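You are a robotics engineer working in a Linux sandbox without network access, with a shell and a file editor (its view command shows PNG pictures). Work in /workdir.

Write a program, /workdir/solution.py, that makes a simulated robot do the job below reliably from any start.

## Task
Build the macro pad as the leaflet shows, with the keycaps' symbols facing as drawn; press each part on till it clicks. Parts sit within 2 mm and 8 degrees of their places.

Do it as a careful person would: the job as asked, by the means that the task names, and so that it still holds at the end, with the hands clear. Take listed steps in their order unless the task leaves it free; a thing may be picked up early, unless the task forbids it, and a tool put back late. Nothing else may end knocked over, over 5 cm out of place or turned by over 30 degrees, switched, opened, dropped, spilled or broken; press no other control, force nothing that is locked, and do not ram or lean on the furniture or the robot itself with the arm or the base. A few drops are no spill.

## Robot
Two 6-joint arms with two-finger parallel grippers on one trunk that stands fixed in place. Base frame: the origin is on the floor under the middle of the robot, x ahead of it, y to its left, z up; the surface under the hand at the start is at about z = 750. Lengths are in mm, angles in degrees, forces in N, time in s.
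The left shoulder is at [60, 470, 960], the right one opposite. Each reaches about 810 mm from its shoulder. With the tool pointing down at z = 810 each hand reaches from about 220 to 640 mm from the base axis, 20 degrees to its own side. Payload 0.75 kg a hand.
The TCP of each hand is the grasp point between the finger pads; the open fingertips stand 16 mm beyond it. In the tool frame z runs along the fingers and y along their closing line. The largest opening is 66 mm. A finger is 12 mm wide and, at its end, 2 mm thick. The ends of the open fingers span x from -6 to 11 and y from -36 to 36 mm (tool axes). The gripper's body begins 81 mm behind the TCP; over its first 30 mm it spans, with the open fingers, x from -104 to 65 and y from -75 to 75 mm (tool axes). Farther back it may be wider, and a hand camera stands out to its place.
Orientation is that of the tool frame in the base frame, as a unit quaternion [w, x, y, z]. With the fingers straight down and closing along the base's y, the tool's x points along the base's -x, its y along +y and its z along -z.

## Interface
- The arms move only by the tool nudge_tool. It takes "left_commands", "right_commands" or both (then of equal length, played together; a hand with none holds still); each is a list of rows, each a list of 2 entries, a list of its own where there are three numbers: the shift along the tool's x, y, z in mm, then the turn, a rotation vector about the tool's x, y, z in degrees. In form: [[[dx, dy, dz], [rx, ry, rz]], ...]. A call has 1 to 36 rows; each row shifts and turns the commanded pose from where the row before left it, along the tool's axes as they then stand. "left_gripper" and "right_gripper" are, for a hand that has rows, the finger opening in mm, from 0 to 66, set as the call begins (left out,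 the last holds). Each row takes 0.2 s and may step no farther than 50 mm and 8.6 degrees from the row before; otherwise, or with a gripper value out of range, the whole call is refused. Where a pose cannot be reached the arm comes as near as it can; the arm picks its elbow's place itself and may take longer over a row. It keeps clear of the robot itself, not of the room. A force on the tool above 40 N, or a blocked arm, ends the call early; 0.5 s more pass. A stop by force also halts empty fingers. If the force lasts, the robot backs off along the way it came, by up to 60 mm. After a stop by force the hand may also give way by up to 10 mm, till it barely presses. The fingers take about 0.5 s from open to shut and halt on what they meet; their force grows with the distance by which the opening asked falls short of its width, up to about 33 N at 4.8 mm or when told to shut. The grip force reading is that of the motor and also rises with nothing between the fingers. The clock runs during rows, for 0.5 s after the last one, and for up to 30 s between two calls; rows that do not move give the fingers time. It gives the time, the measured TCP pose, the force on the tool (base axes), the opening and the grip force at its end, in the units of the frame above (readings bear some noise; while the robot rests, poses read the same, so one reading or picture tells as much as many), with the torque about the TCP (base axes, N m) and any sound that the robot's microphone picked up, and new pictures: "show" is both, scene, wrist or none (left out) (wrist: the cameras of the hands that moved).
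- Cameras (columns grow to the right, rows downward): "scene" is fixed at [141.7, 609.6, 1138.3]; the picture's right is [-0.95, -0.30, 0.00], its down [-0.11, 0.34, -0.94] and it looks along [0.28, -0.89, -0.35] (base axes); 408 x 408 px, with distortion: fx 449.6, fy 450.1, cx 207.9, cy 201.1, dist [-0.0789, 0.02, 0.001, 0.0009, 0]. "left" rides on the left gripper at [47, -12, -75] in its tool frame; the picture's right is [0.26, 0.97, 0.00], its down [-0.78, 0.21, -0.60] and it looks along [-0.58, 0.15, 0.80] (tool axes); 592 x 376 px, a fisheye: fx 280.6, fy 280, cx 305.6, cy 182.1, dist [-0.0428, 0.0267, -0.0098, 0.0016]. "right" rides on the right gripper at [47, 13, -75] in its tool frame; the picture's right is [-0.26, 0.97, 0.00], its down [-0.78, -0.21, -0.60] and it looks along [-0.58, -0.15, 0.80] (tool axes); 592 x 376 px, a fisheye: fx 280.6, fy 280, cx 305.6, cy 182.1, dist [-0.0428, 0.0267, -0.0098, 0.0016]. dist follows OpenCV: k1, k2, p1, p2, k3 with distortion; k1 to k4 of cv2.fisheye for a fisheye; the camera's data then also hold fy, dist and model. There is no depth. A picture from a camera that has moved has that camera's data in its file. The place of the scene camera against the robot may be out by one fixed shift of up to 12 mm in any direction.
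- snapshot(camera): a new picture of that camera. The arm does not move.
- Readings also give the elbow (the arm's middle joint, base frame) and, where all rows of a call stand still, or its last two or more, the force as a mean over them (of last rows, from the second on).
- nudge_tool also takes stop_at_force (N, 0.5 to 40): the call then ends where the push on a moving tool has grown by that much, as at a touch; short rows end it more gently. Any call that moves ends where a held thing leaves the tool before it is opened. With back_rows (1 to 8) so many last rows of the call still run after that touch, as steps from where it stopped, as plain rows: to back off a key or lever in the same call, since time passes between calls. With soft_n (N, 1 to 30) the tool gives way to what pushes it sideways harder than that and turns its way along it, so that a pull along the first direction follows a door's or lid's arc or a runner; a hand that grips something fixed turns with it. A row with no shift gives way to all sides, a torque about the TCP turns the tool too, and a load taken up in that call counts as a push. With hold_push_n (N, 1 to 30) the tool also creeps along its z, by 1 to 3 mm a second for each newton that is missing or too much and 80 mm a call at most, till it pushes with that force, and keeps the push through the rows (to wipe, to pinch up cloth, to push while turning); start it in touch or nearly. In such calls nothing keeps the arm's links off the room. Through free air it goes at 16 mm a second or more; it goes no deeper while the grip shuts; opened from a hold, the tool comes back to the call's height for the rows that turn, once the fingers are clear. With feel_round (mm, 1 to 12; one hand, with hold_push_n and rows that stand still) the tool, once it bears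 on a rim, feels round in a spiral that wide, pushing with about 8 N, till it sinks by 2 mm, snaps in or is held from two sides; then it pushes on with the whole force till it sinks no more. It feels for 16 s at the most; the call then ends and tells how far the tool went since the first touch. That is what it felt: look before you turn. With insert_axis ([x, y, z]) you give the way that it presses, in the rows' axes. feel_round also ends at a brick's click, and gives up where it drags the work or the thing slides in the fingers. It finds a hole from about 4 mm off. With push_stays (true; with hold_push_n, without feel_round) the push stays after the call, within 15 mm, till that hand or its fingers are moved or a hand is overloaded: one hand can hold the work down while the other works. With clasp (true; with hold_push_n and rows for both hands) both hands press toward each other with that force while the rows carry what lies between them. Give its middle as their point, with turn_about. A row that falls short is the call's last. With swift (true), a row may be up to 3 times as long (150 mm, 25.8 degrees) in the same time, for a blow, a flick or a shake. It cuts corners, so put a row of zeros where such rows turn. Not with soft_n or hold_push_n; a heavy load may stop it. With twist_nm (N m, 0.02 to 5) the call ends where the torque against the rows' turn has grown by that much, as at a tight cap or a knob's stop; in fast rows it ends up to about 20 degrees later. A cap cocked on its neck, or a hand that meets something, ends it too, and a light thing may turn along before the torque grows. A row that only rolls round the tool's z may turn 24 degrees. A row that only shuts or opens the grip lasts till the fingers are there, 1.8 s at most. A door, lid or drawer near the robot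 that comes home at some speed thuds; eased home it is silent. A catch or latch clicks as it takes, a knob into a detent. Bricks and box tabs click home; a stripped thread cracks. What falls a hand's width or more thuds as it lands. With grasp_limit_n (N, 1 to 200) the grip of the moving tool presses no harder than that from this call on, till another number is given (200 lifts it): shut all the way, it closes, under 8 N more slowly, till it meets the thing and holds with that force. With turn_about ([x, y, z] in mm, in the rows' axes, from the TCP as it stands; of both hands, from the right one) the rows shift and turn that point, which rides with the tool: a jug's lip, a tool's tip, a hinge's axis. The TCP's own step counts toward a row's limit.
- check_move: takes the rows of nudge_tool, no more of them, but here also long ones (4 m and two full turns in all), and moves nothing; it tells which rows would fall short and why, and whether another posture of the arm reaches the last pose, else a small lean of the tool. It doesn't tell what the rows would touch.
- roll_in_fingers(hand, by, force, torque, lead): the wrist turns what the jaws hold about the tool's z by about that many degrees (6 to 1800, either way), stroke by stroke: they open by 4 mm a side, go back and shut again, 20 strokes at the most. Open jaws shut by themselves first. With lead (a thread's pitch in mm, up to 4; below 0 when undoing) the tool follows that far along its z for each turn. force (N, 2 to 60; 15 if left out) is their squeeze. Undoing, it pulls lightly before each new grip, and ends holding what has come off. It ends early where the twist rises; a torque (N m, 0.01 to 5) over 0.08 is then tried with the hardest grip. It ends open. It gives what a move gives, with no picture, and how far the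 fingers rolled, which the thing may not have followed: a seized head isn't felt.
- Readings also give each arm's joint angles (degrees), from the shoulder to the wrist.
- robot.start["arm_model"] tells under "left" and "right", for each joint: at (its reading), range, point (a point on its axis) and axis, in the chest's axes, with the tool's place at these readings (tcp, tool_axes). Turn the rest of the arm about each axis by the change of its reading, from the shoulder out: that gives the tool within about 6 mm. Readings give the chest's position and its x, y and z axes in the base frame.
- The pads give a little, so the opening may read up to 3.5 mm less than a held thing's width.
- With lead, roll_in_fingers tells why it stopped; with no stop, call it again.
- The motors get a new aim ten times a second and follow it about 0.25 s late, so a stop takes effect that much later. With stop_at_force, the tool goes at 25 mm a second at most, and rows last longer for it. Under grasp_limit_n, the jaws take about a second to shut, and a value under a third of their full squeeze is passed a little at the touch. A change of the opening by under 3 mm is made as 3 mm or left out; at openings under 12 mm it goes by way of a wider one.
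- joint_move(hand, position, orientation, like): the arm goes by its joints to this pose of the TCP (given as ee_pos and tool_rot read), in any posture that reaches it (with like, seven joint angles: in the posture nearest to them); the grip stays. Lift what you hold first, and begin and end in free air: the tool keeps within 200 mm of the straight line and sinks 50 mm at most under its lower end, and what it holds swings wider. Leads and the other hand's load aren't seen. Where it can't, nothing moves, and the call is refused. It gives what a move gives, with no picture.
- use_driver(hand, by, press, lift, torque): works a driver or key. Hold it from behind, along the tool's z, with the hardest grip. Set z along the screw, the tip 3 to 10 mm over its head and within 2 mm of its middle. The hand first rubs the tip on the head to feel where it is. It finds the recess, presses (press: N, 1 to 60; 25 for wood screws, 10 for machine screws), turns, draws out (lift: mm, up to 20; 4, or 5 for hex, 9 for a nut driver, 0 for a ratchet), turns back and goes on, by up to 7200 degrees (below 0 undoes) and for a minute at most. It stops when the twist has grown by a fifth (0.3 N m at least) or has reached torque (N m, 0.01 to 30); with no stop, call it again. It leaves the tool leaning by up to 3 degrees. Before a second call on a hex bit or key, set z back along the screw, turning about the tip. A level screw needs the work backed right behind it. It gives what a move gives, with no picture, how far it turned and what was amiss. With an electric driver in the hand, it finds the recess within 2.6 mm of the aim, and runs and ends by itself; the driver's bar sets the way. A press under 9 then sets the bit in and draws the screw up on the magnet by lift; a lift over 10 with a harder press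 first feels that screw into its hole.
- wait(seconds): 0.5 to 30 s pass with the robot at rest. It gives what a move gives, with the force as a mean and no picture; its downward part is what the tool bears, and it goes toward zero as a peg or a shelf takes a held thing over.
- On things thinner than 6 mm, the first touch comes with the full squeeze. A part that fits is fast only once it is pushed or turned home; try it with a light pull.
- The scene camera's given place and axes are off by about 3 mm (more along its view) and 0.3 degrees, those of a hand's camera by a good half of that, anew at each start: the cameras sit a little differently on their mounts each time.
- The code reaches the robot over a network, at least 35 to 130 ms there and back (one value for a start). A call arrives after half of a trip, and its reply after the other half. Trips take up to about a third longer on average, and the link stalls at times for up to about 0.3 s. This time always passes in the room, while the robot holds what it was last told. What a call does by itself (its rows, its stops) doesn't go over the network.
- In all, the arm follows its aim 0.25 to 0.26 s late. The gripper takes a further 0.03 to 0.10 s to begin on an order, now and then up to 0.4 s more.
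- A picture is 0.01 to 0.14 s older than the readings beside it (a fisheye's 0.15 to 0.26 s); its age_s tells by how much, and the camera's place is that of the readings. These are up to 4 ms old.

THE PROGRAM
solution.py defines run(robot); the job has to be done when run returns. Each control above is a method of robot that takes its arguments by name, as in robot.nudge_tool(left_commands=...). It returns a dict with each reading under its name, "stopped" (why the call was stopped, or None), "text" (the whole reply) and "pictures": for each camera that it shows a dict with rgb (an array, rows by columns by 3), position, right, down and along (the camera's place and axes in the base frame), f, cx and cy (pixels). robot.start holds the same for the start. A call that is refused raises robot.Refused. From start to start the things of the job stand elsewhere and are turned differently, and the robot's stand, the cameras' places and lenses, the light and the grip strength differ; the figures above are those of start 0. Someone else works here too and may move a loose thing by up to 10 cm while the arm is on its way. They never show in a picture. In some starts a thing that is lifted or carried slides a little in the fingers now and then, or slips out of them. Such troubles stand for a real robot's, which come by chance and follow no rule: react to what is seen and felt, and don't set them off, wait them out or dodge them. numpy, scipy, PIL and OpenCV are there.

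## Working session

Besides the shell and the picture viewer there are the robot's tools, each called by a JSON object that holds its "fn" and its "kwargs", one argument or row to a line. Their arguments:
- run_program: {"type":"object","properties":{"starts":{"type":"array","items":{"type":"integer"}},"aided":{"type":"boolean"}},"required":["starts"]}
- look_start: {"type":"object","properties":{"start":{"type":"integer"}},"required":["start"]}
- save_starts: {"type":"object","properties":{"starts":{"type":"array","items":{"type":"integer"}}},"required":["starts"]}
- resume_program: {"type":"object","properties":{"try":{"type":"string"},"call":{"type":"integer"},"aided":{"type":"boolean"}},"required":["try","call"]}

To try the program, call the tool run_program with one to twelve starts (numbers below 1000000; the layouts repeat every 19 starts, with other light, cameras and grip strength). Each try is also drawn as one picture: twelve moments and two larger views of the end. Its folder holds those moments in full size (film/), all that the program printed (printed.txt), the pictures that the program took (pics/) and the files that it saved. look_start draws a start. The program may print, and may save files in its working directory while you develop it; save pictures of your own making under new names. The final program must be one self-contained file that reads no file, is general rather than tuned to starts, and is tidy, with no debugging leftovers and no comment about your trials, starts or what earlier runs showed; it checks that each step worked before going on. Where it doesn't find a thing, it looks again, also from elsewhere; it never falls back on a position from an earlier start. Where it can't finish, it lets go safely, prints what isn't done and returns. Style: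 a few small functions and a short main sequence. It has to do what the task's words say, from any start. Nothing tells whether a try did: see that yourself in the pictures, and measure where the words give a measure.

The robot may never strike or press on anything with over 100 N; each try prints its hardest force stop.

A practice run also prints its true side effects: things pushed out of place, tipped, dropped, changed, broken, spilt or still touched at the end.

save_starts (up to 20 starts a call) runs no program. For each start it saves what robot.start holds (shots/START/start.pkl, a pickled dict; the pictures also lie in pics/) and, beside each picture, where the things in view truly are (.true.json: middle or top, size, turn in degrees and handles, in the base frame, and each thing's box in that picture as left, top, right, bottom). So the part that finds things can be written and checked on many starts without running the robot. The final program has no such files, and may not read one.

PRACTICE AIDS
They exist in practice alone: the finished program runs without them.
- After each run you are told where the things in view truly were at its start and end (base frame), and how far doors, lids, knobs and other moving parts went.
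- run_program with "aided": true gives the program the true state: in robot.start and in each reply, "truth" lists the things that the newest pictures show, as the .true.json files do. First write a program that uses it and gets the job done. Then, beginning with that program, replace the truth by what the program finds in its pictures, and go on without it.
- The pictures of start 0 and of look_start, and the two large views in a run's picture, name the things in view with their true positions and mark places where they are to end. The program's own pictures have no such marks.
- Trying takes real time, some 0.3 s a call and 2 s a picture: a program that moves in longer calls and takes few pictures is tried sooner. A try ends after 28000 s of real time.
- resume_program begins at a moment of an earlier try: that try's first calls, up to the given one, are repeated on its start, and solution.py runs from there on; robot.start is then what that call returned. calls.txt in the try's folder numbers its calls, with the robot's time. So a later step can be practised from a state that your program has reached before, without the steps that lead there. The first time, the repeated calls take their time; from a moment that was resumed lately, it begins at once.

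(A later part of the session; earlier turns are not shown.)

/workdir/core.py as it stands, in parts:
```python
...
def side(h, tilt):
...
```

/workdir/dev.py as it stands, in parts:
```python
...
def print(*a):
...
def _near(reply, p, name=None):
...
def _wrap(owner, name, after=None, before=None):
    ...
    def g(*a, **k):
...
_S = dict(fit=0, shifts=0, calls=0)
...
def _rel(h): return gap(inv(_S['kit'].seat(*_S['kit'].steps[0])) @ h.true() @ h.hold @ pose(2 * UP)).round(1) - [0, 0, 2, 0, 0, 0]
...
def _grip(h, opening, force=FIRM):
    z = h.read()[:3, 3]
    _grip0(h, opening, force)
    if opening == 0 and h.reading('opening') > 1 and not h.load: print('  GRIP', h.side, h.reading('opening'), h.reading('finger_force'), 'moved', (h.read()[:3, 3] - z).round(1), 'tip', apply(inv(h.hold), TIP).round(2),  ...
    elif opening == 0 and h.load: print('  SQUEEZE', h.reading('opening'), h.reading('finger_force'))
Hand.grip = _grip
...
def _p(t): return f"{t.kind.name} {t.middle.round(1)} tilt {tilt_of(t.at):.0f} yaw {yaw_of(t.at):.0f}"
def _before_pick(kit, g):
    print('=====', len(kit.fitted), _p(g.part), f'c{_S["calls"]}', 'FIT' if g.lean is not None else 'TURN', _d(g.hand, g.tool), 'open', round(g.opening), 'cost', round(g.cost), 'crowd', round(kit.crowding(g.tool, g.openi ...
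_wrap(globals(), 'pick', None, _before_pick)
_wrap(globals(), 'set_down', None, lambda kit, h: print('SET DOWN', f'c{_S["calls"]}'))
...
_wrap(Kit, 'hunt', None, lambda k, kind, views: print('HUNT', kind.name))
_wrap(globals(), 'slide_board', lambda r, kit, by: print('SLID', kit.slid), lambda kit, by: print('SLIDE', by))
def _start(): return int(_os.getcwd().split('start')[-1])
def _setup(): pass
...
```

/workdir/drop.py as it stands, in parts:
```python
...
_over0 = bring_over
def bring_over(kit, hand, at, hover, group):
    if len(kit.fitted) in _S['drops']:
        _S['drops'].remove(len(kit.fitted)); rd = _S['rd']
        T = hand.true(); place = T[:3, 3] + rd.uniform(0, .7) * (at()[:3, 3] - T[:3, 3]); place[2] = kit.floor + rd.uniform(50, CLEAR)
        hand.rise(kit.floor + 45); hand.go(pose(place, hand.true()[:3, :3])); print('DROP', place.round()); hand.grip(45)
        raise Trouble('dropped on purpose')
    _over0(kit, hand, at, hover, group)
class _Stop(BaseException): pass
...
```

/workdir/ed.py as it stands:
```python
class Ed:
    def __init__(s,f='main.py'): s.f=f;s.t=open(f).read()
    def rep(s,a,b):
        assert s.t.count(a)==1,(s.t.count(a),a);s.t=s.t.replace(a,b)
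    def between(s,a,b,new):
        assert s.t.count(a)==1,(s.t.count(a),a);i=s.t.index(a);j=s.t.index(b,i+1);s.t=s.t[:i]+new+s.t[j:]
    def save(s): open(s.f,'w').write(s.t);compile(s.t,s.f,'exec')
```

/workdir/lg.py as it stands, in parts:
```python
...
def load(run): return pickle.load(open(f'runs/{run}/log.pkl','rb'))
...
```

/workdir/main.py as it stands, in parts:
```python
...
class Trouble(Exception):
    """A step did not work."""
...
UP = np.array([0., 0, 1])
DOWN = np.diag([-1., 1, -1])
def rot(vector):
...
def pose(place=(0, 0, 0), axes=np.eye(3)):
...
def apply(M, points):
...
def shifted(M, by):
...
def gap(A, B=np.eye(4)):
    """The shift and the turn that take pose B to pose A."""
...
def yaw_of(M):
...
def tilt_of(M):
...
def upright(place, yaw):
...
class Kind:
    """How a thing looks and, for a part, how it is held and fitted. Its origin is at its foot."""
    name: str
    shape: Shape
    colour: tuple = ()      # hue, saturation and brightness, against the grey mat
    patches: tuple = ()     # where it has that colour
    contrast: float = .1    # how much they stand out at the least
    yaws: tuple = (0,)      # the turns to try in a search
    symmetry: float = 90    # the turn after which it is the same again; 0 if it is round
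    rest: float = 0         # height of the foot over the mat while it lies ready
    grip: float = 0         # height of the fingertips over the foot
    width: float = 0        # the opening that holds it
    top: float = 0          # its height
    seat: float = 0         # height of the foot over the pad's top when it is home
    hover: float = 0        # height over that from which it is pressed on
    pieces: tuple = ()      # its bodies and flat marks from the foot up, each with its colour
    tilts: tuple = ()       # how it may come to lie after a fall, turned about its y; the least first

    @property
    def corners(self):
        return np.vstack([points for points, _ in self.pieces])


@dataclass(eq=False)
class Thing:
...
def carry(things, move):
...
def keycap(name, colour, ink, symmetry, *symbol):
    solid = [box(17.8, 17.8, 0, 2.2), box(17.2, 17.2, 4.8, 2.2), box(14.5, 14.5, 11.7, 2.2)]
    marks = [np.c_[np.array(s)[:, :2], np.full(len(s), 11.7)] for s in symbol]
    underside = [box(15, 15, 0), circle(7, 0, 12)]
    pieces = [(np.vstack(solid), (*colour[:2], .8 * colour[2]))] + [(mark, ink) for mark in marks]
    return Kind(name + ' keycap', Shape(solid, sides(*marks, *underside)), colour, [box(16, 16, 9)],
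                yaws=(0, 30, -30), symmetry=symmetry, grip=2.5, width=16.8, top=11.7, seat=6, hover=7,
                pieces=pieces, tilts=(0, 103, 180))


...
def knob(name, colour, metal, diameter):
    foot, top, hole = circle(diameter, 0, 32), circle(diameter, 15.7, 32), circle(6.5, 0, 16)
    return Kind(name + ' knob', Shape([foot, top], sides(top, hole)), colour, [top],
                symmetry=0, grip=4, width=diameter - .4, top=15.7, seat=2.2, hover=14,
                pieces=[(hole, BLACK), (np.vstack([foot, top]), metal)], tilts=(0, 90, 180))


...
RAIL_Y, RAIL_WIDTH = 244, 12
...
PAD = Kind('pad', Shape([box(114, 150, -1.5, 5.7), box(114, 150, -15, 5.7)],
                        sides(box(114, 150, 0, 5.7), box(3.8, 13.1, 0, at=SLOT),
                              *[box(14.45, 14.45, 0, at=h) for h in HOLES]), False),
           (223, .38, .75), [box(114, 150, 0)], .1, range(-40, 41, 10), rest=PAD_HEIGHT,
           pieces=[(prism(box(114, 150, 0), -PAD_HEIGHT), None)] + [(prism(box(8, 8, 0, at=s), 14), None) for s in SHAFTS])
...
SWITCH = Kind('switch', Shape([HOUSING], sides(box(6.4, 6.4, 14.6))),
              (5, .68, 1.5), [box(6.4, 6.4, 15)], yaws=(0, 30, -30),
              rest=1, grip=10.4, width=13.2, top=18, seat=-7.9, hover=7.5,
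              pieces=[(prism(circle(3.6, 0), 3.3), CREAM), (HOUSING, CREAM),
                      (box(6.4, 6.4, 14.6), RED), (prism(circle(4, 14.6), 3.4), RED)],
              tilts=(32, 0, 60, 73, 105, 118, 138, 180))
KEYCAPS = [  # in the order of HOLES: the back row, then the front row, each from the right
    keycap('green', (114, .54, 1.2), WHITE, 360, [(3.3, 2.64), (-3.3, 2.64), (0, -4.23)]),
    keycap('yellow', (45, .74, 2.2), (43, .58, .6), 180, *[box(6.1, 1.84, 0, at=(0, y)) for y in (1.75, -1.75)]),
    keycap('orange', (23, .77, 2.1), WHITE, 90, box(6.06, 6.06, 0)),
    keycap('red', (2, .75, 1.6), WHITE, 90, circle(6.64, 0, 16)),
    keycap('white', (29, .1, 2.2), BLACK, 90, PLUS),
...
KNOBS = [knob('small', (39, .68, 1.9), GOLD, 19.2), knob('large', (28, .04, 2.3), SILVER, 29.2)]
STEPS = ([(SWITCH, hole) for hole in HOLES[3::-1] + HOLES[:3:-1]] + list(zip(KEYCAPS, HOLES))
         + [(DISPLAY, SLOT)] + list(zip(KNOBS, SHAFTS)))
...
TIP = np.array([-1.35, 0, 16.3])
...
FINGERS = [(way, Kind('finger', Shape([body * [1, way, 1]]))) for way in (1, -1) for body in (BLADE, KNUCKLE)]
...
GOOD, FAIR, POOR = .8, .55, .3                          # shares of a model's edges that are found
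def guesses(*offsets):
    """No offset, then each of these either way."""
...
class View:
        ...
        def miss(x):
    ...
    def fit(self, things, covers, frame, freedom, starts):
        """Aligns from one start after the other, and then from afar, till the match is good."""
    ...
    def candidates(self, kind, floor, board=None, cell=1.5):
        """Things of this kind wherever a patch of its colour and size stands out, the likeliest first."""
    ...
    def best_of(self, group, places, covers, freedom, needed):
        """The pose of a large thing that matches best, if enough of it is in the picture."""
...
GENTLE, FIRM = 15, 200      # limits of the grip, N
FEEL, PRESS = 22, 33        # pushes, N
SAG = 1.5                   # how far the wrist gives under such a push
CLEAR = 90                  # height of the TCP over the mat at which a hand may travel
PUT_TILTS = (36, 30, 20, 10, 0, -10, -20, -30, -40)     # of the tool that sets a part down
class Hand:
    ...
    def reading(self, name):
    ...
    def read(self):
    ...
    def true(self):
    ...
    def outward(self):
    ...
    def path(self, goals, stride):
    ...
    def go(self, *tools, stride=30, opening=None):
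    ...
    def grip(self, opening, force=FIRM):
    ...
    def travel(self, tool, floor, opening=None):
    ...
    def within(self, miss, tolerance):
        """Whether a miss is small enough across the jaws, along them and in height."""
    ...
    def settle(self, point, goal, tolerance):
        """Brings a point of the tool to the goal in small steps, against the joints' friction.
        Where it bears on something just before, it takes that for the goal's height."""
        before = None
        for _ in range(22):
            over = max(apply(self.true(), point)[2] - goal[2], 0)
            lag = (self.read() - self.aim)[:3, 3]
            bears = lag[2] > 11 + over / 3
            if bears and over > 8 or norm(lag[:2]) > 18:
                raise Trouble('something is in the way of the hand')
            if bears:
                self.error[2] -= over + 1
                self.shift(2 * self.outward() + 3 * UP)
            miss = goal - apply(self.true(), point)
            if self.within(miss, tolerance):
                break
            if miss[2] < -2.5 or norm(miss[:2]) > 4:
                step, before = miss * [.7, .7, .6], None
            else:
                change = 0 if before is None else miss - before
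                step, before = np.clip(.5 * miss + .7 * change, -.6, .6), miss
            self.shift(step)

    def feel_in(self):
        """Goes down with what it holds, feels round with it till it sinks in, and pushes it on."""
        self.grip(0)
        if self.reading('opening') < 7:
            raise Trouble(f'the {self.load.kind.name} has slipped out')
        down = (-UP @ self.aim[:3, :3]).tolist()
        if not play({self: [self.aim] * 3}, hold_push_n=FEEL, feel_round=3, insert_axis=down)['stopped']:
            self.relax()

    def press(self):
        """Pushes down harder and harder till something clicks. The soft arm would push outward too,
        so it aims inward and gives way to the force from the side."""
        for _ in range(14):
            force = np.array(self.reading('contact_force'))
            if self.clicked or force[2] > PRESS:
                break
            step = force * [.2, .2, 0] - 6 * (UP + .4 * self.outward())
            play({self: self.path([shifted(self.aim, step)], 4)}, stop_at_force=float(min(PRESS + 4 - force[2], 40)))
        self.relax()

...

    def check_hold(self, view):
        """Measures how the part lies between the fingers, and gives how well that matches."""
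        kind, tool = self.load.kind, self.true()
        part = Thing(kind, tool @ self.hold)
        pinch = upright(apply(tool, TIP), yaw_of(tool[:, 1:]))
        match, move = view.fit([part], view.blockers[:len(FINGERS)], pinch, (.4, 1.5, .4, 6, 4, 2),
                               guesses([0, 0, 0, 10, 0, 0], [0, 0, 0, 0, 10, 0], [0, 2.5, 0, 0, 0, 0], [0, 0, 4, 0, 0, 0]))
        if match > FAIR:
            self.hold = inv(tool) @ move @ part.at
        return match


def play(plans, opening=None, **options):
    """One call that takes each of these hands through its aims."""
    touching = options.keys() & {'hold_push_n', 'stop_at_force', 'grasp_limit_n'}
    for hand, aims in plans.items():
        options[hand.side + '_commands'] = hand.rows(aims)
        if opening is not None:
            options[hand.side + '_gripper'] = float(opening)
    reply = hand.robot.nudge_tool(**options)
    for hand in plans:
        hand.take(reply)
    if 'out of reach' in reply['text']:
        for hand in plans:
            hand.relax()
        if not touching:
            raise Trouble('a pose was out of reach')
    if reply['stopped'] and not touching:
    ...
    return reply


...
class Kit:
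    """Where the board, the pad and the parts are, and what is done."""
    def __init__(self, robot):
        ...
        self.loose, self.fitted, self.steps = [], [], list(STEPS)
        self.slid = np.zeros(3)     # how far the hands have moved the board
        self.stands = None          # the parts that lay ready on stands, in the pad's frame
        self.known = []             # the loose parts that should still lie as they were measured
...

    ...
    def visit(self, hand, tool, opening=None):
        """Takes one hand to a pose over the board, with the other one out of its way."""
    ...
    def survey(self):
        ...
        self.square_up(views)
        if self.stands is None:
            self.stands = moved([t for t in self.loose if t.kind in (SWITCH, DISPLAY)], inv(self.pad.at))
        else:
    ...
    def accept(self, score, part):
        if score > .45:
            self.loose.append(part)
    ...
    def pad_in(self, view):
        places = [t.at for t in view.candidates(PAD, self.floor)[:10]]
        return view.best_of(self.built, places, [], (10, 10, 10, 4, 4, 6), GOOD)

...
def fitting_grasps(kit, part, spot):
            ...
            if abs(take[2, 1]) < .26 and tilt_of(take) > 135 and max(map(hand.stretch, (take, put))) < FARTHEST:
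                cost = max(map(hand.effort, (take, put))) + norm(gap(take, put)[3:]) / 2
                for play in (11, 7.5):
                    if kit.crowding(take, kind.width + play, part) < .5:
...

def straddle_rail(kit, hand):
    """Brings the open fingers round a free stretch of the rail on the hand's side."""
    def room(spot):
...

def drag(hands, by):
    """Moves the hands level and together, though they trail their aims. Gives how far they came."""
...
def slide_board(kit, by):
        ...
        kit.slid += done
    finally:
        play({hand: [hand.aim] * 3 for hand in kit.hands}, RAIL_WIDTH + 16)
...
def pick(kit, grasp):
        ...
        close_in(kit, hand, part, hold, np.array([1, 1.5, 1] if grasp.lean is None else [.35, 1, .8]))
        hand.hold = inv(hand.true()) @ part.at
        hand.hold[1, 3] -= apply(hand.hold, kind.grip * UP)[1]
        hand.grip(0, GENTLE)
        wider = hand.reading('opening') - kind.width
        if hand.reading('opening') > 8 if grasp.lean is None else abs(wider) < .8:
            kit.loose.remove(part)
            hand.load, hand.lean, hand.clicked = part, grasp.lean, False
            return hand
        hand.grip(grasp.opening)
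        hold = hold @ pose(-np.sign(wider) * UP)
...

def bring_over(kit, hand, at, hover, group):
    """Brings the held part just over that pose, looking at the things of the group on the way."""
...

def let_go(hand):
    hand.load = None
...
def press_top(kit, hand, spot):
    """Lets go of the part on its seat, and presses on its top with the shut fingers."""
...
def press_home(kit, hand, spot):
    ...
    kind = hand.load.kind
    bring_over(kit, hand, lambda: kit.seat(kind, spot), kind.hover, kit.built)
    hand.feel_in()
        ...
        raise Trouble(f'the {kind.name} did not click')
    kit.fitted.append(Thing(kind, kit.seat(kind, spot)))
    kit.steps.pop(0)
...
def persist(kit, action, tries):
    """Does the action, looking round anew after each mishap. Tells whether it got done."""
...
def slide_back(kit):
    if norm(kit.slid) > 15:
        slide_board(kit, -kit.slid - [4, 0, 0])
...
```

```bash
cd /workdir && cat > e1.py <<'E'
from ed import Ed
e=Ed()
# models
e.rep("""    hover: float = 0        # height over that from which it is pressed on
""","""    hover: float = 0        # height over that from which it is pressed on
    push: float = 22        # the push, in N, under which it does not yet slide in the fingers
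""")
e.rep("grip=2.5, width=16.8","grip=3.2, width=16.8")
e.rep("top=15.7, seat=2.2, hover=14,","top=15.7, seat=2.2, hover=14, push=11,")
e.rep("""FEEL, PRESS = 22, 33        # pushes, N
SAG = 1.5                   # how far the wrist gives under such a push
""","""PRESS = 33                  # the hardest push, N
SAG, DRIFT = 1.5, 1.1       # how far the wrist gives, and the tool strays outward, as it pushes
SLOPE = 0
""")
e.rep("hold_push_n=FEEL,","hold_push_n=self.load.kind.push,")
e.rep("down = (-UP @ self.aim[:3, :3]).tolist()","down = (-(UP + SLOPE * self.outward()) @ self.aim[:3, :3]).tolist()")
# settle
e.rep("""            bears = lag[2] > 11 + over / 3
""","""            bears = lag[2] > 11 + over / 3 or lag[2] > 4 and norm(lag[:2]) > 10
""")
e.rep("""                step, before = miss * [.7, .7, .6], None
""","""                step, before = (miss + min(norm(miss[:2]), over) * UP) * [.7, .7, .6], None
""")
e.rep("""            play({self: self.path([shifted(self.aim, step)], 4)}, stop_at_force=float(min(PRESS + 4 - force[2], 40)))
""","""            limit = float(min(PRESS + 4 - force[2], 40))
            if play({self: self.path([shifted(self.aim, step)], 4)}, stop_at_force=limit)['stopped']:
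                break
""")
e.between("    def check_hold(self, view):","def play(",'''    def check_hold(self, view):
        """Measures how the part lies between the fingers, and gives how well that matches. Of the
        large parts a tilt hardly shows from above, so they count as level while that fits."""
        kind, tool = self.load.kind, self.true()
        part = Thing(kind, tool @ self.hold)
        pinch = upright(apply(tool, TIP), yaw_of(tool[:, 1:]))
        slid, tilted = [[0, 2.5, 0, 0, 0, 0], [0, 0, 4, 0, 0, 0]], 10 * np.eye(6)[3:5]
        for tilts, offsets in [((1, 1.5), slid), ((6, 4), [*tilted, *slid])][kind is SWITCH:]:
            match, move = view.fit([part], view.blockers[:len(FINGERS)], pinch, (.4, 1.5, .4, *tilts, 2), guesses(*offsets))
            if match > FAIR:
                self.hold = inv(tool) @ move @ part.at
                break
        return match


''')
# board
e.rep("""        self.slid = np.zeros(3)     # how far the hands have moved the board
""","""        self.home = None            # where the board was at first
""")
e.rep("""    @property
    def built(self):""","""    @property
    def slid(self):
        return (self.board.place - self.home) * [1, 1, 0]

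    @property
    def built(self):""")
e.rep("""        if self.stands is None:
""","""        if self.home is None:
            self.home = self.board.place
""")
e.rep("""        if score > .45:""","""        if score > .5:""")
e.rep("""        places = [t.at for t in view.candidates(PAD, self.floor)[:10]]
        return view.best_of(self.built, places, [], (10, 10, 10, 4, 4, 6), GOOD)""","""        places = [t.at for t in view.candidates(PAD, self.floor)[:10] + [self.pad]]
        return view.best_of(self.built, places, [], (10, 10, 10, 4, 4, 6), .68 if self.fitted else GOOD)""")
e.rep("norm(gap(take, put)[3:]) / 2\n","norm(gap(take, put)[3:]) / (1 if kind in KEYCAPS else 2)\n")
e.between("def straddle_rail(kit, hand):","def drag(",'''def holds_rail(hand):
    return abs(hand.reading('opening') - RAIL_WIDTH) < 4


def take_rail(kit, hand):
    """Grips a free stretch of the rail on the hand's side. Its height hardly shows, so a miss is tried lower."""
    def room(spot):
        return min([norm(t.place - spot[:3, 3]) - t.kind.shape.radius for t in kit.loose] + [40])

    spot = max((kit.board.at @ pose([x, RAIL_Y * hand.way, 0]) for x in range(-70, 11, 5)), key=room)
    tool = spot @ pose(-DOWN @ TIP, DOWN)
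    hand.travel(tool, kit.floor, RAIL_WIDTH + 16)
    kit.look(hand, [kit.board])
    hand.go(shifted(tool, 20 * UP), stride=10)
    for height in (3, -5):
        hand.settle(TIP, spot[:3, 3] + height * UP, (1, 3, 1.5))
        hand.grip(0, GENTLE)
        if holds_rail(hand):
            return
        hand.grip(RAIL_WIDTH + 16)
    raise Trouble('a rail of the board was missed')


''')
e.between("            straddle_rail(kit, hand)\n","    finally:",'''            take_rail(kit, hand)
        play({hand: [hand.aim] * 3 for hand in kit.hands}, 0, grasp_limit_n=FIRM)
        carry(kit.things, pose(drag(kit.hands, by)))
        if not all(map(holds_rail, kit.hands)):
            raise Trouble('a rail of the board has slipped out')
''')
e.rep("""        hand.hold = inv(hand.true()) @ part.at
        hand.hold[1, 3] -= apply(hand.hold, kind.grip * UP)[1]
        hand.grip(0, GENTLE)
        wider = hand.reading('opening') - kind.width
        if hand.reading('opening') > 8 if grasp.lean is None else abs(wider) < .8:
            kit.loose.remove(part)
""","""        hand.grip(0, GENTLE)
        wider = hand.reading('opening') - kind.width
        if hand.reading('opening') > 8 if grasp.lean is None else abs(wider) < .8:
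            kit.loose.remove(part)
            hand.hold = inv(hand.true()) @ part.at
            hand.hold[1, 3] -= apply(hand.hold, kind.grip * UP)[1]
""")
e.between("def bring_over(","def let_go(",'''def bring_over(kit, hand, spot):
    """Brings the held part just over its seat, looking at both on the way."""
    def tool(height):
        seat = kit.seat(kind, spot)
        askew = np.degrees(np.cross(hand.lean @ hand.hold[:3, 2], UP)) + [SAG * hand.way, 0, 0]
        axes = seat[:3, :3] @ rot(askew * max(1 - 2 / (norm(askew) + 1e-9), 0)) @ hand.lean
        return pose(seat[:3, 3] + (height + 2) * UP - DRIFT * hand.outward() - axes @ apply(hand.hold, 2 * UP), axes)

    def look():
        if hand.check_hold(kit.look(hand, kit.built)) < FAIR:
            hand.lean = None
            raise Trouble(f'the {kind.name} does not lie right in the fingers')

    kind = hand.load.kind
    kit.visit(hand, tool(0))
    look()
    hand.go(tool(kind.hover + 14), stride=10)
    for _ in range(4):
        look()
        foot = apply(hand.hold, 2 * UP)
        goal, tolerance = apply(tool(kind.hover), foot), np.array([.5, .5, 1.2])
        if hand.within(goal - apply(hand.true(), foot), 1.5 * tolerance):
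            break
        hand.settle(foot, goal, tolerance)


def off_seat(kit, hand, spot):
    """Where the held part is from its seat."""
    return apply(inv(kit.seat(hand.load.kind, spot)) @ hand.true() @ hand.hold, 2 * UP) - 2 * UP


def engaged(kit, hand, spot):
    """Whether the held part is seen to be in its hole or on its pin. A knob slides easily
    in the fingers, so it is looked for along its shaft."""
    view, kind = kit.look(hand, kit.built), hand.load.kind
    seat, match = kit.seat(kind, spot), 0
    if kind in KNOBS:
        match, move = view.fit([Thing(kind, seat)], view.blockers[:len(FINGERS)], seat, (.7, .7, 3, 1, 1, 2),
                               np.outer([3, 0, 6, 9, 12], np.eye(6)[2]))
    if match > .73:
        hand.hold = inv(hand.true()) @ move @ seat
    elif hand.check_hold(view) < FAIR:
        return False
    *aside, height = off_seat(kit, hand, spot)
    return norm(aside) < 2 and height < min(kind.hover - 3.5, 8) and tilt_of(hand.true() @ hand.hold) < 10


''')
e.between("    bring_over(kit, hand, lambda","    kit.fitted.append",'''    bring_over(kit, hand, spot)
    hand.feel_in()
    if not hand.clicked and engaged(kit, hand, spot):
        hand.press() if kind in KEYCAPS else press_top(kit, hand, spot)
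    if not hand.clicked:
        if kind in KEYCAPS + KNOBS:     # it may have tilted in the fingers
            hand.lean = None
        raise Trouble(f'the {kind.name} did not click')
''')
e.rep("    if norm(kit.slid) > 15:","    if norm(kit.slid) > 25:")
e.save()

d=Ed('dev.py')
d.rep("""    if opening == 0 and h.reading('opening') > 1 and not h.load: print('  GRIP', h.side, h.reading('opening'), h.reading('finger_force'), 'moved', (h.read()[:3, 3] - z).round(1), 'tip', apply(inv(h.hold), TIP).round(2), _near(h.reply, (h.true() @ h.hold)[:3, 3] + 8 * UP))
""","""    if opening == 0 and h.reading('opening') > 1 and not h.load: print('  GRIP', h.side, h.reading('opening'), h.reading('finger_force'), 'moved', (h.read()[:3, 3] - z).round(1), 'tip', apply(inv(_S['part'].at) @ h.true(), TIP).round(2), _near(h.reply, _S['part'].middle))
""")
d.rep("def _before_pick(kit, g):\n","def _before_pick(kit, g):\n    _S['part'] = g.part\n")
d.rep("lambda kit, by: print('SLIDE', by))","lambda kit, by: (print('SLIDE', by), _S.update(part=kit.board)))")
d.rep("def _start():","""def _variant(kit, h, spot):
    global SLOPE, DRIFT
    v = _S.setdefault('rv', _rd.Random(_start())).randrange(2); SLOPE, DRIFT = [(0, 1.1), (.25, .5)][v]; print('  VARIANT', v)
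_wrap(globals(), 'press_home', None, _variant)
_wrap(globals(), 'engaged', lambda r, kit, h, spot: print('  ENGAGED', r, _S['fits'], _rel(h), 'tip', apply(inv(h.hold), TIP).round(1)))
def _start():""")
d.save()
d=Ed('drop.py')
d.rep("def bring_over(kit, hand, at, hover, group):","def bring_over(kit, hand, spot):")
d.rep("(at()[:3, 3] - T","(kit.seat(hand.load.kind, spot)[:3, 3] - T")
d.rep("_over0(kit, hand, at, hover, group)","_over0(kit, hand, spot)")
d.save()
E
python e1.py && grep -n "stands" main.py | head; cat > only.py <<'E'
# ---- practice of a few steps only
def _setup():
    S = list(STEPS); first = S[16:]
    STEPS[:] = first + [s for s in S if not any(s is f for f in first)]; _S['n'] = len(first)
def _run(robot):
    kit = Kit(robot)
    persist(kit, Kit.survey, 2)
    while len(kit.fitted) < _S['n'] and persist(kit, do_step, 5): pass
    persist(kit, slide_back, 3)
    print('Not fitted:', _S['n'] - len(kit.fitted))
E
```

```text
414:        """Things of this kind wherever a patch of its colour and size stands out, the likeliest first."""
420:            score = stands_out(alike, kind, yaw, cell)
428:        score = stands_out(alike, part.kind, yaw_of(part.at), cell)
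449:def stands_out(alike, kind, yaw, cell):
521:        """Places on and beside the board where a patch of the part's colour and size stands out, the best first."""
832:        self.stands = None          # the parts that lay ready on stands, in the pad's frame
957:            self.stands = moved([t for t in self.loose if t.kind in (SWITCH, DISPLAY)], inv(self.pad.at))
1376:    room = np.min([t.aside(places) for t in kit.built + kit.loose + moved(kit.stands, kit.pad.at)], axis=0)
1389:    stands = [t for t in moved(kit.stands, kit.pad.at) if t.kind is kind is DISPLAY]
1396:        for extra, place in [(0, stands[0].place)] if stands and tilt_of(axes) < 50 else places:
```

```bash
cd /workdir && cat > e1.py <<'E'
from ed import Ed
e=Ed()
e.rep("""    push: float = 22 ""","""    entry: float = 0        # height over that below which it is in its hole or on its pin
    push: float = 22 """)
e.rep("seat=6, hover=7,","seat=6, hover=7, entry=3.5,")
e.rep("hover=14, push=11,","hover=14, entry=7.5, push=11,")
e.rep("seat=-7.9, hover=7.5,","seat=-7.9, hover=7.5, entry=4,")
e.rep("seat=-6.3, hover=9,","seat=-6.3, hover=9, entry=3,")
e.rep("height < min(kind.hover - 3.5, 8)","height < kind.entry")
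e.save()
E
python e1.py && cat main.py dev.py only.py > solution.py && python -c "import solution"
```

```text
(no output)
```

{"fn": "run_program", "kwargs": {
  "starts": [57,60,59,63,73,58,70,75],
  "aided": true
}}

```text
start 57: the program ran to its end; ended at 230 s after 167 calls; force stops 0; side effects: none; picture: runs/039_start57/film.png
truly, at the start (base frame, mm): key switch middle [435.0, 125.0, 768.0], turned -90.0 degrees; key switch middle [435.0, 90.0, 768.0], turned -90.0 degrees; key switch middle [435.0, 55.0, 768.0], turned -90.0 degrees; key switch middle [435.0, 20.0, 768.0], turned -90.0 degrees; key switch middle [375.0, 125.0, 768.0], turned -90.0 degrees; key switch middle [375.0, 90.0, 768.0], turned -90.0 degrees; key switch middle [375.0, 55.0, 768.0], turned -90.0 degrees; key switch middle [375.0, 20.0, 768.0], turned -90.0 degrees; red keycap middle [387.0, -301.0, 764.0], turned -90.0 degrees; orange keycap middle [447.0, -203.0, 764.0], turned -90.0 degrees; yellow keycap middle [327.0, -252.0, 764.0], turned -90.0 degrees; green keycap middle [447.0, -301.0, 764.0], turned -90.0 degrees; teal keycap middle [447.0, -252.0, 764.0], turned -90.0 degrees; blue keycap middle [327.0, -203.0, 764.0], turned -90.0 degrees; purple keycap middle [387.0, -252.0, 764.0], turned -90.0 degrees; white keycap middle [387.0, -203.0, 764.0], turned -90.0 degrees
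truly, at the end (base frame, mm): key switch middle [435.0, 126.0, 768.0], turned -90.0 degrees; key switch middle [435.0, 91.0, 768.0], turned -90.0 degrees; key switch middle [435.0, 56.0, 768.0], turned -90.0 degrees; key switch middle [435.0, 21.0, 768.0], turned -90.0 degrees; key switch middle [375.0, 126.0, 768.0], turned -90.0 degrees; key switch middle [375.0, 91.0, 768.0], turned -90.0 degrees; key switch middle [375.0, 56.0, 768.0], turned -90.0 degrees; key switch middle [375.0, 21.0, 768.0], turned -90.0 degrees; red keycap middle [387.0, -301.0, 764.0], turned -90.0 degrees; orange keycap middle [447.0, -203.0, 764.0], turned -90.0 degrees; yellow keycap middle [327.0, -252.0, 764.0], turned -90.0 degrees; green keycap middle [447.0, -301.0, 764.0], turned -90.0 degrees; teal keycap middle [447.0, -252.0, 764.0], turned -90.0 degrees; blue keycap middle [327.0, -203.0, 764.0], turned -90.0 degrees; purple keycap middle [387.0, -252.0, 764.0], turned -90.0 degrees; white keycap middle [387.0, -203.0, 764.0], turned -90.0 degrees
Not fitted: 0 (step 3)

start 60: the program ran to its end; ended at 372 s after 232 calls; force stops 0; side effects: none; picture: runs/039_start60/film.png
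truly, at the start (base frame, mm): key switch middle [485.0, 75.0, 768.0], turned -90.0 degrees; key switch middle [485.0, 40.0, 768.0], turned -90.0 degrees; key switch middle [485.0, 5.0, 768.0], turned -90.0 degrees; key switch middle [485.0, -30.0, 768.0], turned -90.0 degrees; key switch middle [425.0, 75.0, 768.0], turned -90.0 degrees; key switch middle [425.0, 40.0, 768.0], turned -90.0 degrees; key switch middle [425.0, 5.0, 768.0], turned -90.0 degrees; key switch middle [425.0, -30.0, 768.0], turned -90.0 degrees; red keycap middle [437.0, -351.0, 764.0], turned -90.0 degrees; orange keycap middle [497.0, -253.0, 764.0], turned -90.0 degrees; yellow keycap middle [377.0, -302.0, 764.0], turned -90.0 degrees; green keycap middle [497.0, -351.0, 764.0], turned -90.0 degrees; teal keycap middle [497.0, -302.0, 764.0], turned -90.0 degrees; blue keycap middle [377.0, -253.0, 764.0], turned -90.0 degrees; purple keycap middle [437.0, -302.0, 764.0], turned -90.0 degrees; white keycap middle [437.0, -253.0, 764.0], turned -90.0 degrees
truly, at the end (base frame, mm): key switch middle [485.0, 76.0, 768.0], turned -90.0 degrees; key switch middle [485.0, 41.0, 768.0], turned -90.0 degrees; key switch middle [485.0, 6.0, 768.0], turned -90.0 degrees; key switch middle [485.0, -29.0, 768.0], turned -90.0 degrees; key switch middle [425.0, 76.0, 768.0], turned -90.0 degrees; key switch middle [425.0, 41.0, 768.0], turned -90.0 degrees; key switch middle [425.0, 6.0, 768.0], turned -90.0 degrees; key switch middle [425.0, -29.0, 768.0], turned -90.0 degrees; red keycap middle [437.0, -351.0, 764.0], turned -90.0 degrees; orange keycap middle [497.0, -253.0, 764.0], turned -90.0 degrees; yellow keycap middle [377.0, -302.0, 764.0], turned -90.0 degrees; green keycap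 middle [497.0, -351.0, 764.0], turned -90.0 degrees; teal keycap middle [497.0, -302.0, 764.0], turned -90.0 degrees; blue keycap middle [377.0, -253.0, 764.0], turned -90.0 degrees; purple keycap middle [437.0, -302.0, 764.0], turned -90.0 degrees; white keycap middle [437.0, -253.0, 764.0], turned -90.0 degrees
Not fitted: 0 (step 3)

start 59: the program ran to its end; ended at 308 s after 212 calls; force stops 0; side effects: none; picture: runs/039_start59/film.png
truly, at the start (base frame, mm): key switch middle [535.0, 126.0, 768.0], turned -90.0 degrees; key switch middle [535.0, 91.0, 768.0], turned -90.0 degrees; key switch middle [535.0, 56.0, 768.0], turned -90.0 degrees; key switch middle [535.0, 21.0, 768.0], turned -90.0 degrees; key switch middle [475.0, 126.0, 768.0], turned -90.0 degrees; key switch middle [475.0, 91.0, 768.0], turned -90.0 degrees; key switch middle [475.0, 56.0, 768.0], turned -90.0 degrees; key switch middle [475.0, 21.0, 768.0], turned -90.0 degrees; red keycap middle [487.0, -301.0, 764.0], turned -90.0 degrees; orange keycap middle [547.0, -203.0, 764.0], turned -90.0 degrees; yellow keycap middle [427.0, -252.0, 764.0], turned -90.0 degrees; green keycap middle [547.0, -301.0, 764.0], turned -90.0 degrees; teal keycap middle [547.0, -252.0, 764.0], turned -90.0 degrees; blue keycap middle [427.0, -203.0, 764.0], turned -90.0 degrees; purple keycap middle [487.0, -252.0, 764.0], turned -90.0 degrees; white keycap middle [487.0, -203.0, 764.0], turned -90.0 degrees
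truly, at the end (base frame, mm): key switch middle [531.0, 126.0, 768.0], turned -90.0 degrees; key switch middle [531.0, 91.0, 768.0], turned -90.0 degrees; key switch middle [531.0, 56.0, 768.0], turned -90.0 degrees; key switch middle [531.0, 21.0, 768.0], turned -90.0 degrees; key switch middle [471.0, 126.0, 768.0], turned -90.0 degrees; key switch middle [471.0, 92.0, 768.0], turned -90.0 degrees; key switch middle [470.0, 57.0, 768.0], turned -90.0 degrees; key switch middle [470.0, 22.0, 768.0], turned -90.0 degrees; red keycap middle [483.0, -300.0, 764.0], turned -90.0 degrees; orange keycap middle [543.0, -202.0, 764.0], turned -90.0 degrees; yellow keycap middle [422.0, -251.0, 764.0], turned -90.0 degrees; green keycap middle [543.0, -300.0, 764.0], turned -90.0 degrees; blue keycap middle [422.0, -202.0, 764.0], turned -90.0 degrees; purple keycap middle [482.0, -251.0, 764.0], turned -90.0 degrees; white keycap middle [482.0, -202.0, 764.0], turned -90.0 degrees; large knob middle [458.0, -137.0, 786.0], turned -90.0 degrees
Not fitted: 0 (step 3)

start 63: the program ran to its end; ended at 311 s after 245 calls; force stops 0; side effects: none; picture: runs/039_start63/film.png
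truly, at the start (base frame, mm): key switch middle [435.0, 75.0, 768.0], turned -90.0 degrees; key switch middle [435.0, 40.0, 768.0], turned -90.0 degrees; key switch middle [435.0, 5.0, 768.0], turned -90.0 degrees; key switch middle [435.0, -30.0, 768.0], turned -90.0 degrees; key switch middle [375.0, 75.0, 768.0], turned -90.0 degrees; key switch middle [375.0, 40.0, 768.0], turned -90.0 degrees; key switch middle [375.0, 5.0, 768.0], turned -90.0 degrees; key switch middle [375.0, -30.0, 768.0], turned -90.0 degrees; red keycap middle [387.0, -351.0, 764.0], turned -90.0 degrees; orange keycap middle [447.0, -253.0, 764.0], turned -90.0 degrees; yellow keycap middle [327.0, -302.0, 764.0], turned -90.0 degrees; green keycap middle [447.0, -351.0, 764.0], turned -90.0 degrees; teal keycap middle [447.0, -302.0, 764.0], turned -90.0 degrees; blue keycap middle [327.0, -253.0, 764.0], turned -90.0 degrees; purple keycap middle [387.0, -302.0, 764.0], turned -90.0 degrees; white keycap middle [387.0, -253.0, 764.0], turned -90.0 degrees
truly, at the end (base frame, mm): key switch middle [435.0, 76.0, 768.0], turned -90.0 degrees; key switch middle [435.0, 41.0, 768.0], turned -90.0 degrees; key switch middle [435.0, 6.0, 768.0], turned -90.0 degrees; key switch middle [435.0, -29.0, 768.0], turned -90.0 degrees; key switch middle [375.0, 76.0, 768.0], turned -90.0 degrees; key switch middle [375.0, 41.0, 768.0], turned -90.0 degrees; key switch middle [375.0, 6.0, 768.0], turned -90.0 degrees; key switch middle [375.0, -29.0, 768.0], turned -90.0 degrees; red keycap middle [387.0, -351.0, 764.0], turned -90.0 degrees; orange keycap middle [447.0, -253.0, 764.0], turned -90.0 degrees; yellow keycap middle [327.0, -302.0, 764.0], turned -90.0 degrees; green keycap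 middle [447.0, -351.0, 764.0], turned -90.0 degrees; teal keycap middle [447.0, -302.0, 764.0], turned -90.0 degrees; blue keycap middle [327.0, -253.0, 764.0], turned -90.0 degrees; purple keycap middle [387.0, -302.0, 764.0], turned -90.0 degrees; white keycap middle [387.0, -253.0, 764.0], turned -90.0 degrees
Trouble: the display did not click (step 0)
Not fitted: 0 (step 3)

start 73: the program ran to its end; ended at 324 s after 228 calls; force stops 0; side effects: none; picture: runs/039_start73/film.png
truly, at the start (base frame, mm): key switch middle [435.0, 275.0, 768.0], turned -90.0 degrees; key switch middle [435.0, 240.0, 768.0], turned -90.0 degrees; key switch middle [435.0, 205.0, 768.0], turned -90.0 degrees; key switch middle [435.0, 170.0, 768.0], turned -90.0 degrees; key switch middle [375.0, 275.0, 768.0], turned -90.0 degrees; key switch middle [375.0, 240.0, 768.0], turned -90.0 degrees; key switch middle [375.0, 205.0, 768.0], turned -90.0 degrees; key switch middle [375.0, 170.0, 768.0], turned -90.0 degrees; red keycap middle [387.0, -151.0, 764.0], turned -90.0 degrees; orange keycap middle [447.0, -53.0, 764.0], turned -90.0 degrees; yellow keycap middle [327.0, -102.0, 764.0], turned -90.0 degrees; green keycap middle [447.0, -151.0, 764.0], turned -90.0 degrees; teal keycap middle [447.0, -102.0, 764.0], turned -90.0 degrees; blue keycap middle [327.0, -53.0, 764.0], turned -90.0 degrees; purple keycap middle [387.0, -102.0, 764.0], turned -90.0 degrees; white keycap middle [387.0, -53.0, 764.0], turned -90.0 degrees
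truly, at the end (base frame, mm): key switch middle [426.0, 234.0, 768.0], turned -90.0 degrees; key switch middle [425.0, 199.0, 768.0], turned -90.0 degrees; key switch middle [425.0, 164.0, 768.0], turned -90.0 degrees; key switch middle [365.0, 200.0, 768.0], turned -90.0 degrees; key switch middle [365.0, 165.0, 768.0], turned -90.0 degrees; red keycap middle [376.0, -157.0, 764.0], turned -90.0 degrees; orange keycap middle [436.0, -59.0, 764.0], turned -90.0 degrees; yellow keycap middle [316.0, -108.0, 764.0], turned -90.0 degrees; green keycap middle [435.0, -157.0, 764.0], turned -90.0 degrees; teal keycap middle [436.0, -108.0, 764.0], turned -90.0 degrees; blue keycap middle [316.0, -59.0, 764.0], turned -90.0 degrees; purple keycap middle [376.0, -108.0, 764.0], turned -90.0 degrees; white keycap middle [376.0, -59.0, 764.0], turned -90.0 degrees; large knob middle [352.0, 12.0, 786.0], turned -91.0 degrees; small knob middle [403.0, 11.0, 786.0], turned -91.0 degrees; small display middle [423.0, 82.0, 779.0], turned -91.0 degrees
Not fitted: 0 (step 3)

start 58: the program ran to its end; ended at 384 s after 230 calls; force stops 0; side effects: none; picture: runs/039_start58/film.png
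truly, at the start (base frame, mm): key switch middle [585.0, 175.0, 768.0], turned -90.0 degrees; key switch middle [585.0, 140.0, 768.0], turned -90.0 degrees; key switch middle [585.0, 105.0, 768.0], turned -90.0 degrees; key switch middle [585.0, 70.0, 768.0], turned -90.0 degrees; key switch middle [525.0, 175.0, 768.0], turned -90.0 degrees; key switch middle [525.0, 140.0, 768.0], turned -90.0 degrees; key switch middle [525.0, 105.0, 768.0], turned -90.0 degrees; key switch middle [525.0, 70.0, 768.0], turned -90.0 degrees; red keycap middle [537.0, -251.0, 764.0], turned -90.0 degrees; orange keycap middle [597.0, -153.0, 764.0], turned -90.0 degrees; yellow keycap middle [477.0, -202.0, 764.0], turned -90.0 degrees; green keycap middle [597.0, -251.0, 764.0], turned -90.0 degrees; teal keycap middle [597.0, -202.0, 764.0], turned -90.0 degrees; blue keycap middle [477.0, -153.0, 764.0], turned -90.0 degrees; purple keycap middle [537.0, -202.0, 764.0], turned -90.0 degrees; white keycap middle [537.0, -153.0, 764.0], turned -90.0 degrees
truly, at the end (base frame, mm): key switch middle [583.0, 175.0, 768.0], turned -90.0 degrees; key switch middle [583.0, 105.0, 768.0], turned -90.0 degrees; key switch middle [582.0, 70.0, 768.0], turned -90.0 degrees; key switch middle [523.0, 105.0, 768.0], turned -90.0 degrees; key switch middle [522.0, 70.0, 768.0], turned -90.0 degrees; red keycap middle [535.0, -251.0, 764.0], turned -90.0 degrees; yellow keycap middle [474.0, -202.0, 764.0], turned -90.0 degrees; green keycap middle [595.0, -251.0, 764.0], turned -90.0 degrees; blue keycap middle [474.0, -153.0, 764.0], turned -90.0 degrees; white keycap middle [534.0, -153.0, 764.0], turned -90.0 degrees; large knob middle [510.0, -87.0, 786.0], turned -91.0 degrees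; small knob middle [561.0, -89.0, 786.0], turned -59.0 degrees; small display middle [583.0, -19.0, 779.0], turned -93.0 degrees; grey project board middle [522.0, -40.0, 761.0], turned -90.0 degrees; macro pad case middle [540.0, -41.0, 774.0], turned -92.0 degrees; microfibre cloth middle [532.0, 448.0, 753.0], its own corners [[429.0, 555.0, 753.0], [423.0, 351.0, 753.0], [629.0, 344.0, 753.0], [635.0, 549.0, 754.0]], 100% lying open
Not fitted: 0 (step 3)

start 70: the program ran to its end; ended at 382 s after 267 calls; force stops 0; side effects: none; picture: runs/039_start70/film.png
truly, at the start (base frame, mm): key switch middle [585.0, 125.0, 768.0], turned -90.0 degrees; key switch middle [585.0, 90.0, 768.0], turned -90.0 degrees; key switch middle [585.0, 55.0, 768.0], turned -90.0 degrees; key switch middle [585.0, 20.0, 768.0], turned -90.0 degrees; key switch middle [525.0, 125.0, 768.0], turned -90.0 degrees; key switch middle [525.0, 90.0, 768.0], turned -90.0 degrees; key switch middle [525.0, 55.0, 768.0], turned -90.0 degrees; key switch middle [525.0, 20.0, 768.0], turned -90.0 degrees; red keycap middle [537.0, -301.0, 764.0], turned -90.0 degrees; orange keycap middle [597.0, -203.0, 764.0], turned -90.0 degrees; yellow keycap middle [477.0, -252.0, 764.0], turned -90.0 degrees; green keycap middle [597.0, -301.0, 764.0], turned -90.0 degrees; teal keycap middle [597.0, -252.0, 764.0], turned -90.0 degrees; blue keycap middle [477.0, -203.0, 764.0], turned -90.0 degrees; purple keycap middle [537.0, -252.0, 764.0], turned -90.0 degrees; white keycap middle [537.0, -203.0, 764.0], turned -90.0 degrees
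truly, at the end (base frame, mm): key switch middle [580.0, 126.0, 768.0], turned -90.0 degrees; key switch middle [521.0, 126.0, 768.0], turned -90.0 degrees; orange keycap middle [594.0, -202.0, 764.0], turned -89.0 degrees; yellow keycap middle [473.0, -252.0, 764.0], turned -90.0 degrees; blue keycap middle [473.0, -203.0, 764.0], turned -90.0 degrees; purple keycap middle [534.0, -252.0, 764.0], turned -90.0 degrees; large knob middle [511.0, -137.0, 786.0], turned -87.0 degrees; small knob middle [562.0, -137.0, 786.0], turned -59.0 degrees; small display middle [582.0, -67.0, 779.0], turned -90.0 degrees; grey project board middle [520.0, -89.0, 761.0], turned -90.0 degrees; macro pad case middle [540.0, -90.0, 774.0], turned -90.0 degrees; microfibre cloth middle [532.0, 398.0, 753.0], its own corners [[429.0, 505.0, 753.0], [423.0, 301.0, 753.0], [629.0, 294.0, 753.0], [635.0, 499.0, 754.0]], 100% lying open; grey felt coaster middle [730.0, 330.0, 752.0], turned -90.0 degrees; leaflet middle [796.0, -88.0, 883.0], turned -86.0 degrees; usb stick middle [860.0, 290.0, 754.0], turned -60.0 degrees
Not fitted: 0 (step 3)

start 75: the program ran to its end; ended at 383 s after 219 calls; force stops 0; side effects: none; picture: runs/039_start75/film.png
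truly, at the start (base frame, mm): key switch middle [385.0, 176.0, 768.0], turned -90.0 degrees; key switch middle [385.0, 141.0, 768.0], turned -90.0 degrees; key switch middle [385.0, 106.0, 768.0], turned -90.0 degrees; key switch middle [385.0, 71.0, 768.0], turned -90.0 degrees; key switch middle [325.0, 176.0, 768.0], turned -90.0 degrees; key switch middle [325.0, 141.0, 768.0], turned -90.0 degrees; key switch middle [325.0, 106.0, 768.0], turned -90.0 degrees; key switch middle [325.0, 71.0, 768.0], turned -90.0 degrees; red keycap middle [337.0, -251.0, 764.0], turned -90.0 degrees; orange keycap middle [397.0, -153.0, 764.0], turned -90.0 degrees; yellow keycap middle [277.0, -202.0, 764.0], turned -90.0 degrees; green keycap middle [397.0, -251.0, 764.0], turned -90.0 degrees; teal keycap middle [397.0, -202.0, 764.0], turned -90.0 degrees; blue keycap middle [277.0, -153.0, 764.0], turned -90.0 degrees; purple keycap middle [337.0, -202.0, 764.0], turned -90.0 degrees; white keycap middle [337.0, -153.0, 764.0], turned -90.0 degrees
truly, at the end (base frame, mm): key switch middle [385.0, 175.0, 768.0], turned -90.0 degrees; key switch middle [385.0, 140.0, 768.0], turned -90.0 degrees; key switch middle [385.0, 105.0, 768.0], turned -90.0 degrees; key switch middle [385.0, 70.0, 768.0], turned -90.0 degrees; key switch middle [325.0, 175.0, 768.0], turned -90.0 degrees; key switch middle [325.0, 140.0, 768.0], turned -90.0 degrees; key switch middle [325.0, 105.0, 768.0], turned -90.0 degrees; key switch middle [325.0, 70.0, 768.0], turned -90.0 degrees; red keycap middle [337.0, -251.0, 764.0], turned -90.0 degrees; orange keycap middle [397.0, -153.0, 764.0], turned -90.0 degrees; yellow keycap middle [277.0, -202.0, 764.0], turned -90.0 degrees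; green keycap middle [397.0, -251.0, 764.0], turned -90.0 degrees; teal keycap middle [397.0, -202.0, 764.0], turned -90.0 degrees; blue keycap middle [277.0, -153.0, 764.0], turned -90.0 degrees; purple keycap middle [337.0, -202.0, 764.0], turned -90.0 degrees; white keycap middle [337.0, -153.0, 764.0], turned -90.0 degrees
Trouble: the pad is not where it was (step 0)
Trouble: the pad is not where it was (step 0)
Trouble: a move was stopped (stopped in row 7 (right hand): the held thing left the tool; the commanded pose is now the measured one) (step 0)
Trouble: the display was not found (step 0)
Trouble: the display was not found (step 0)
Not fitted: 3 (step 0)
```

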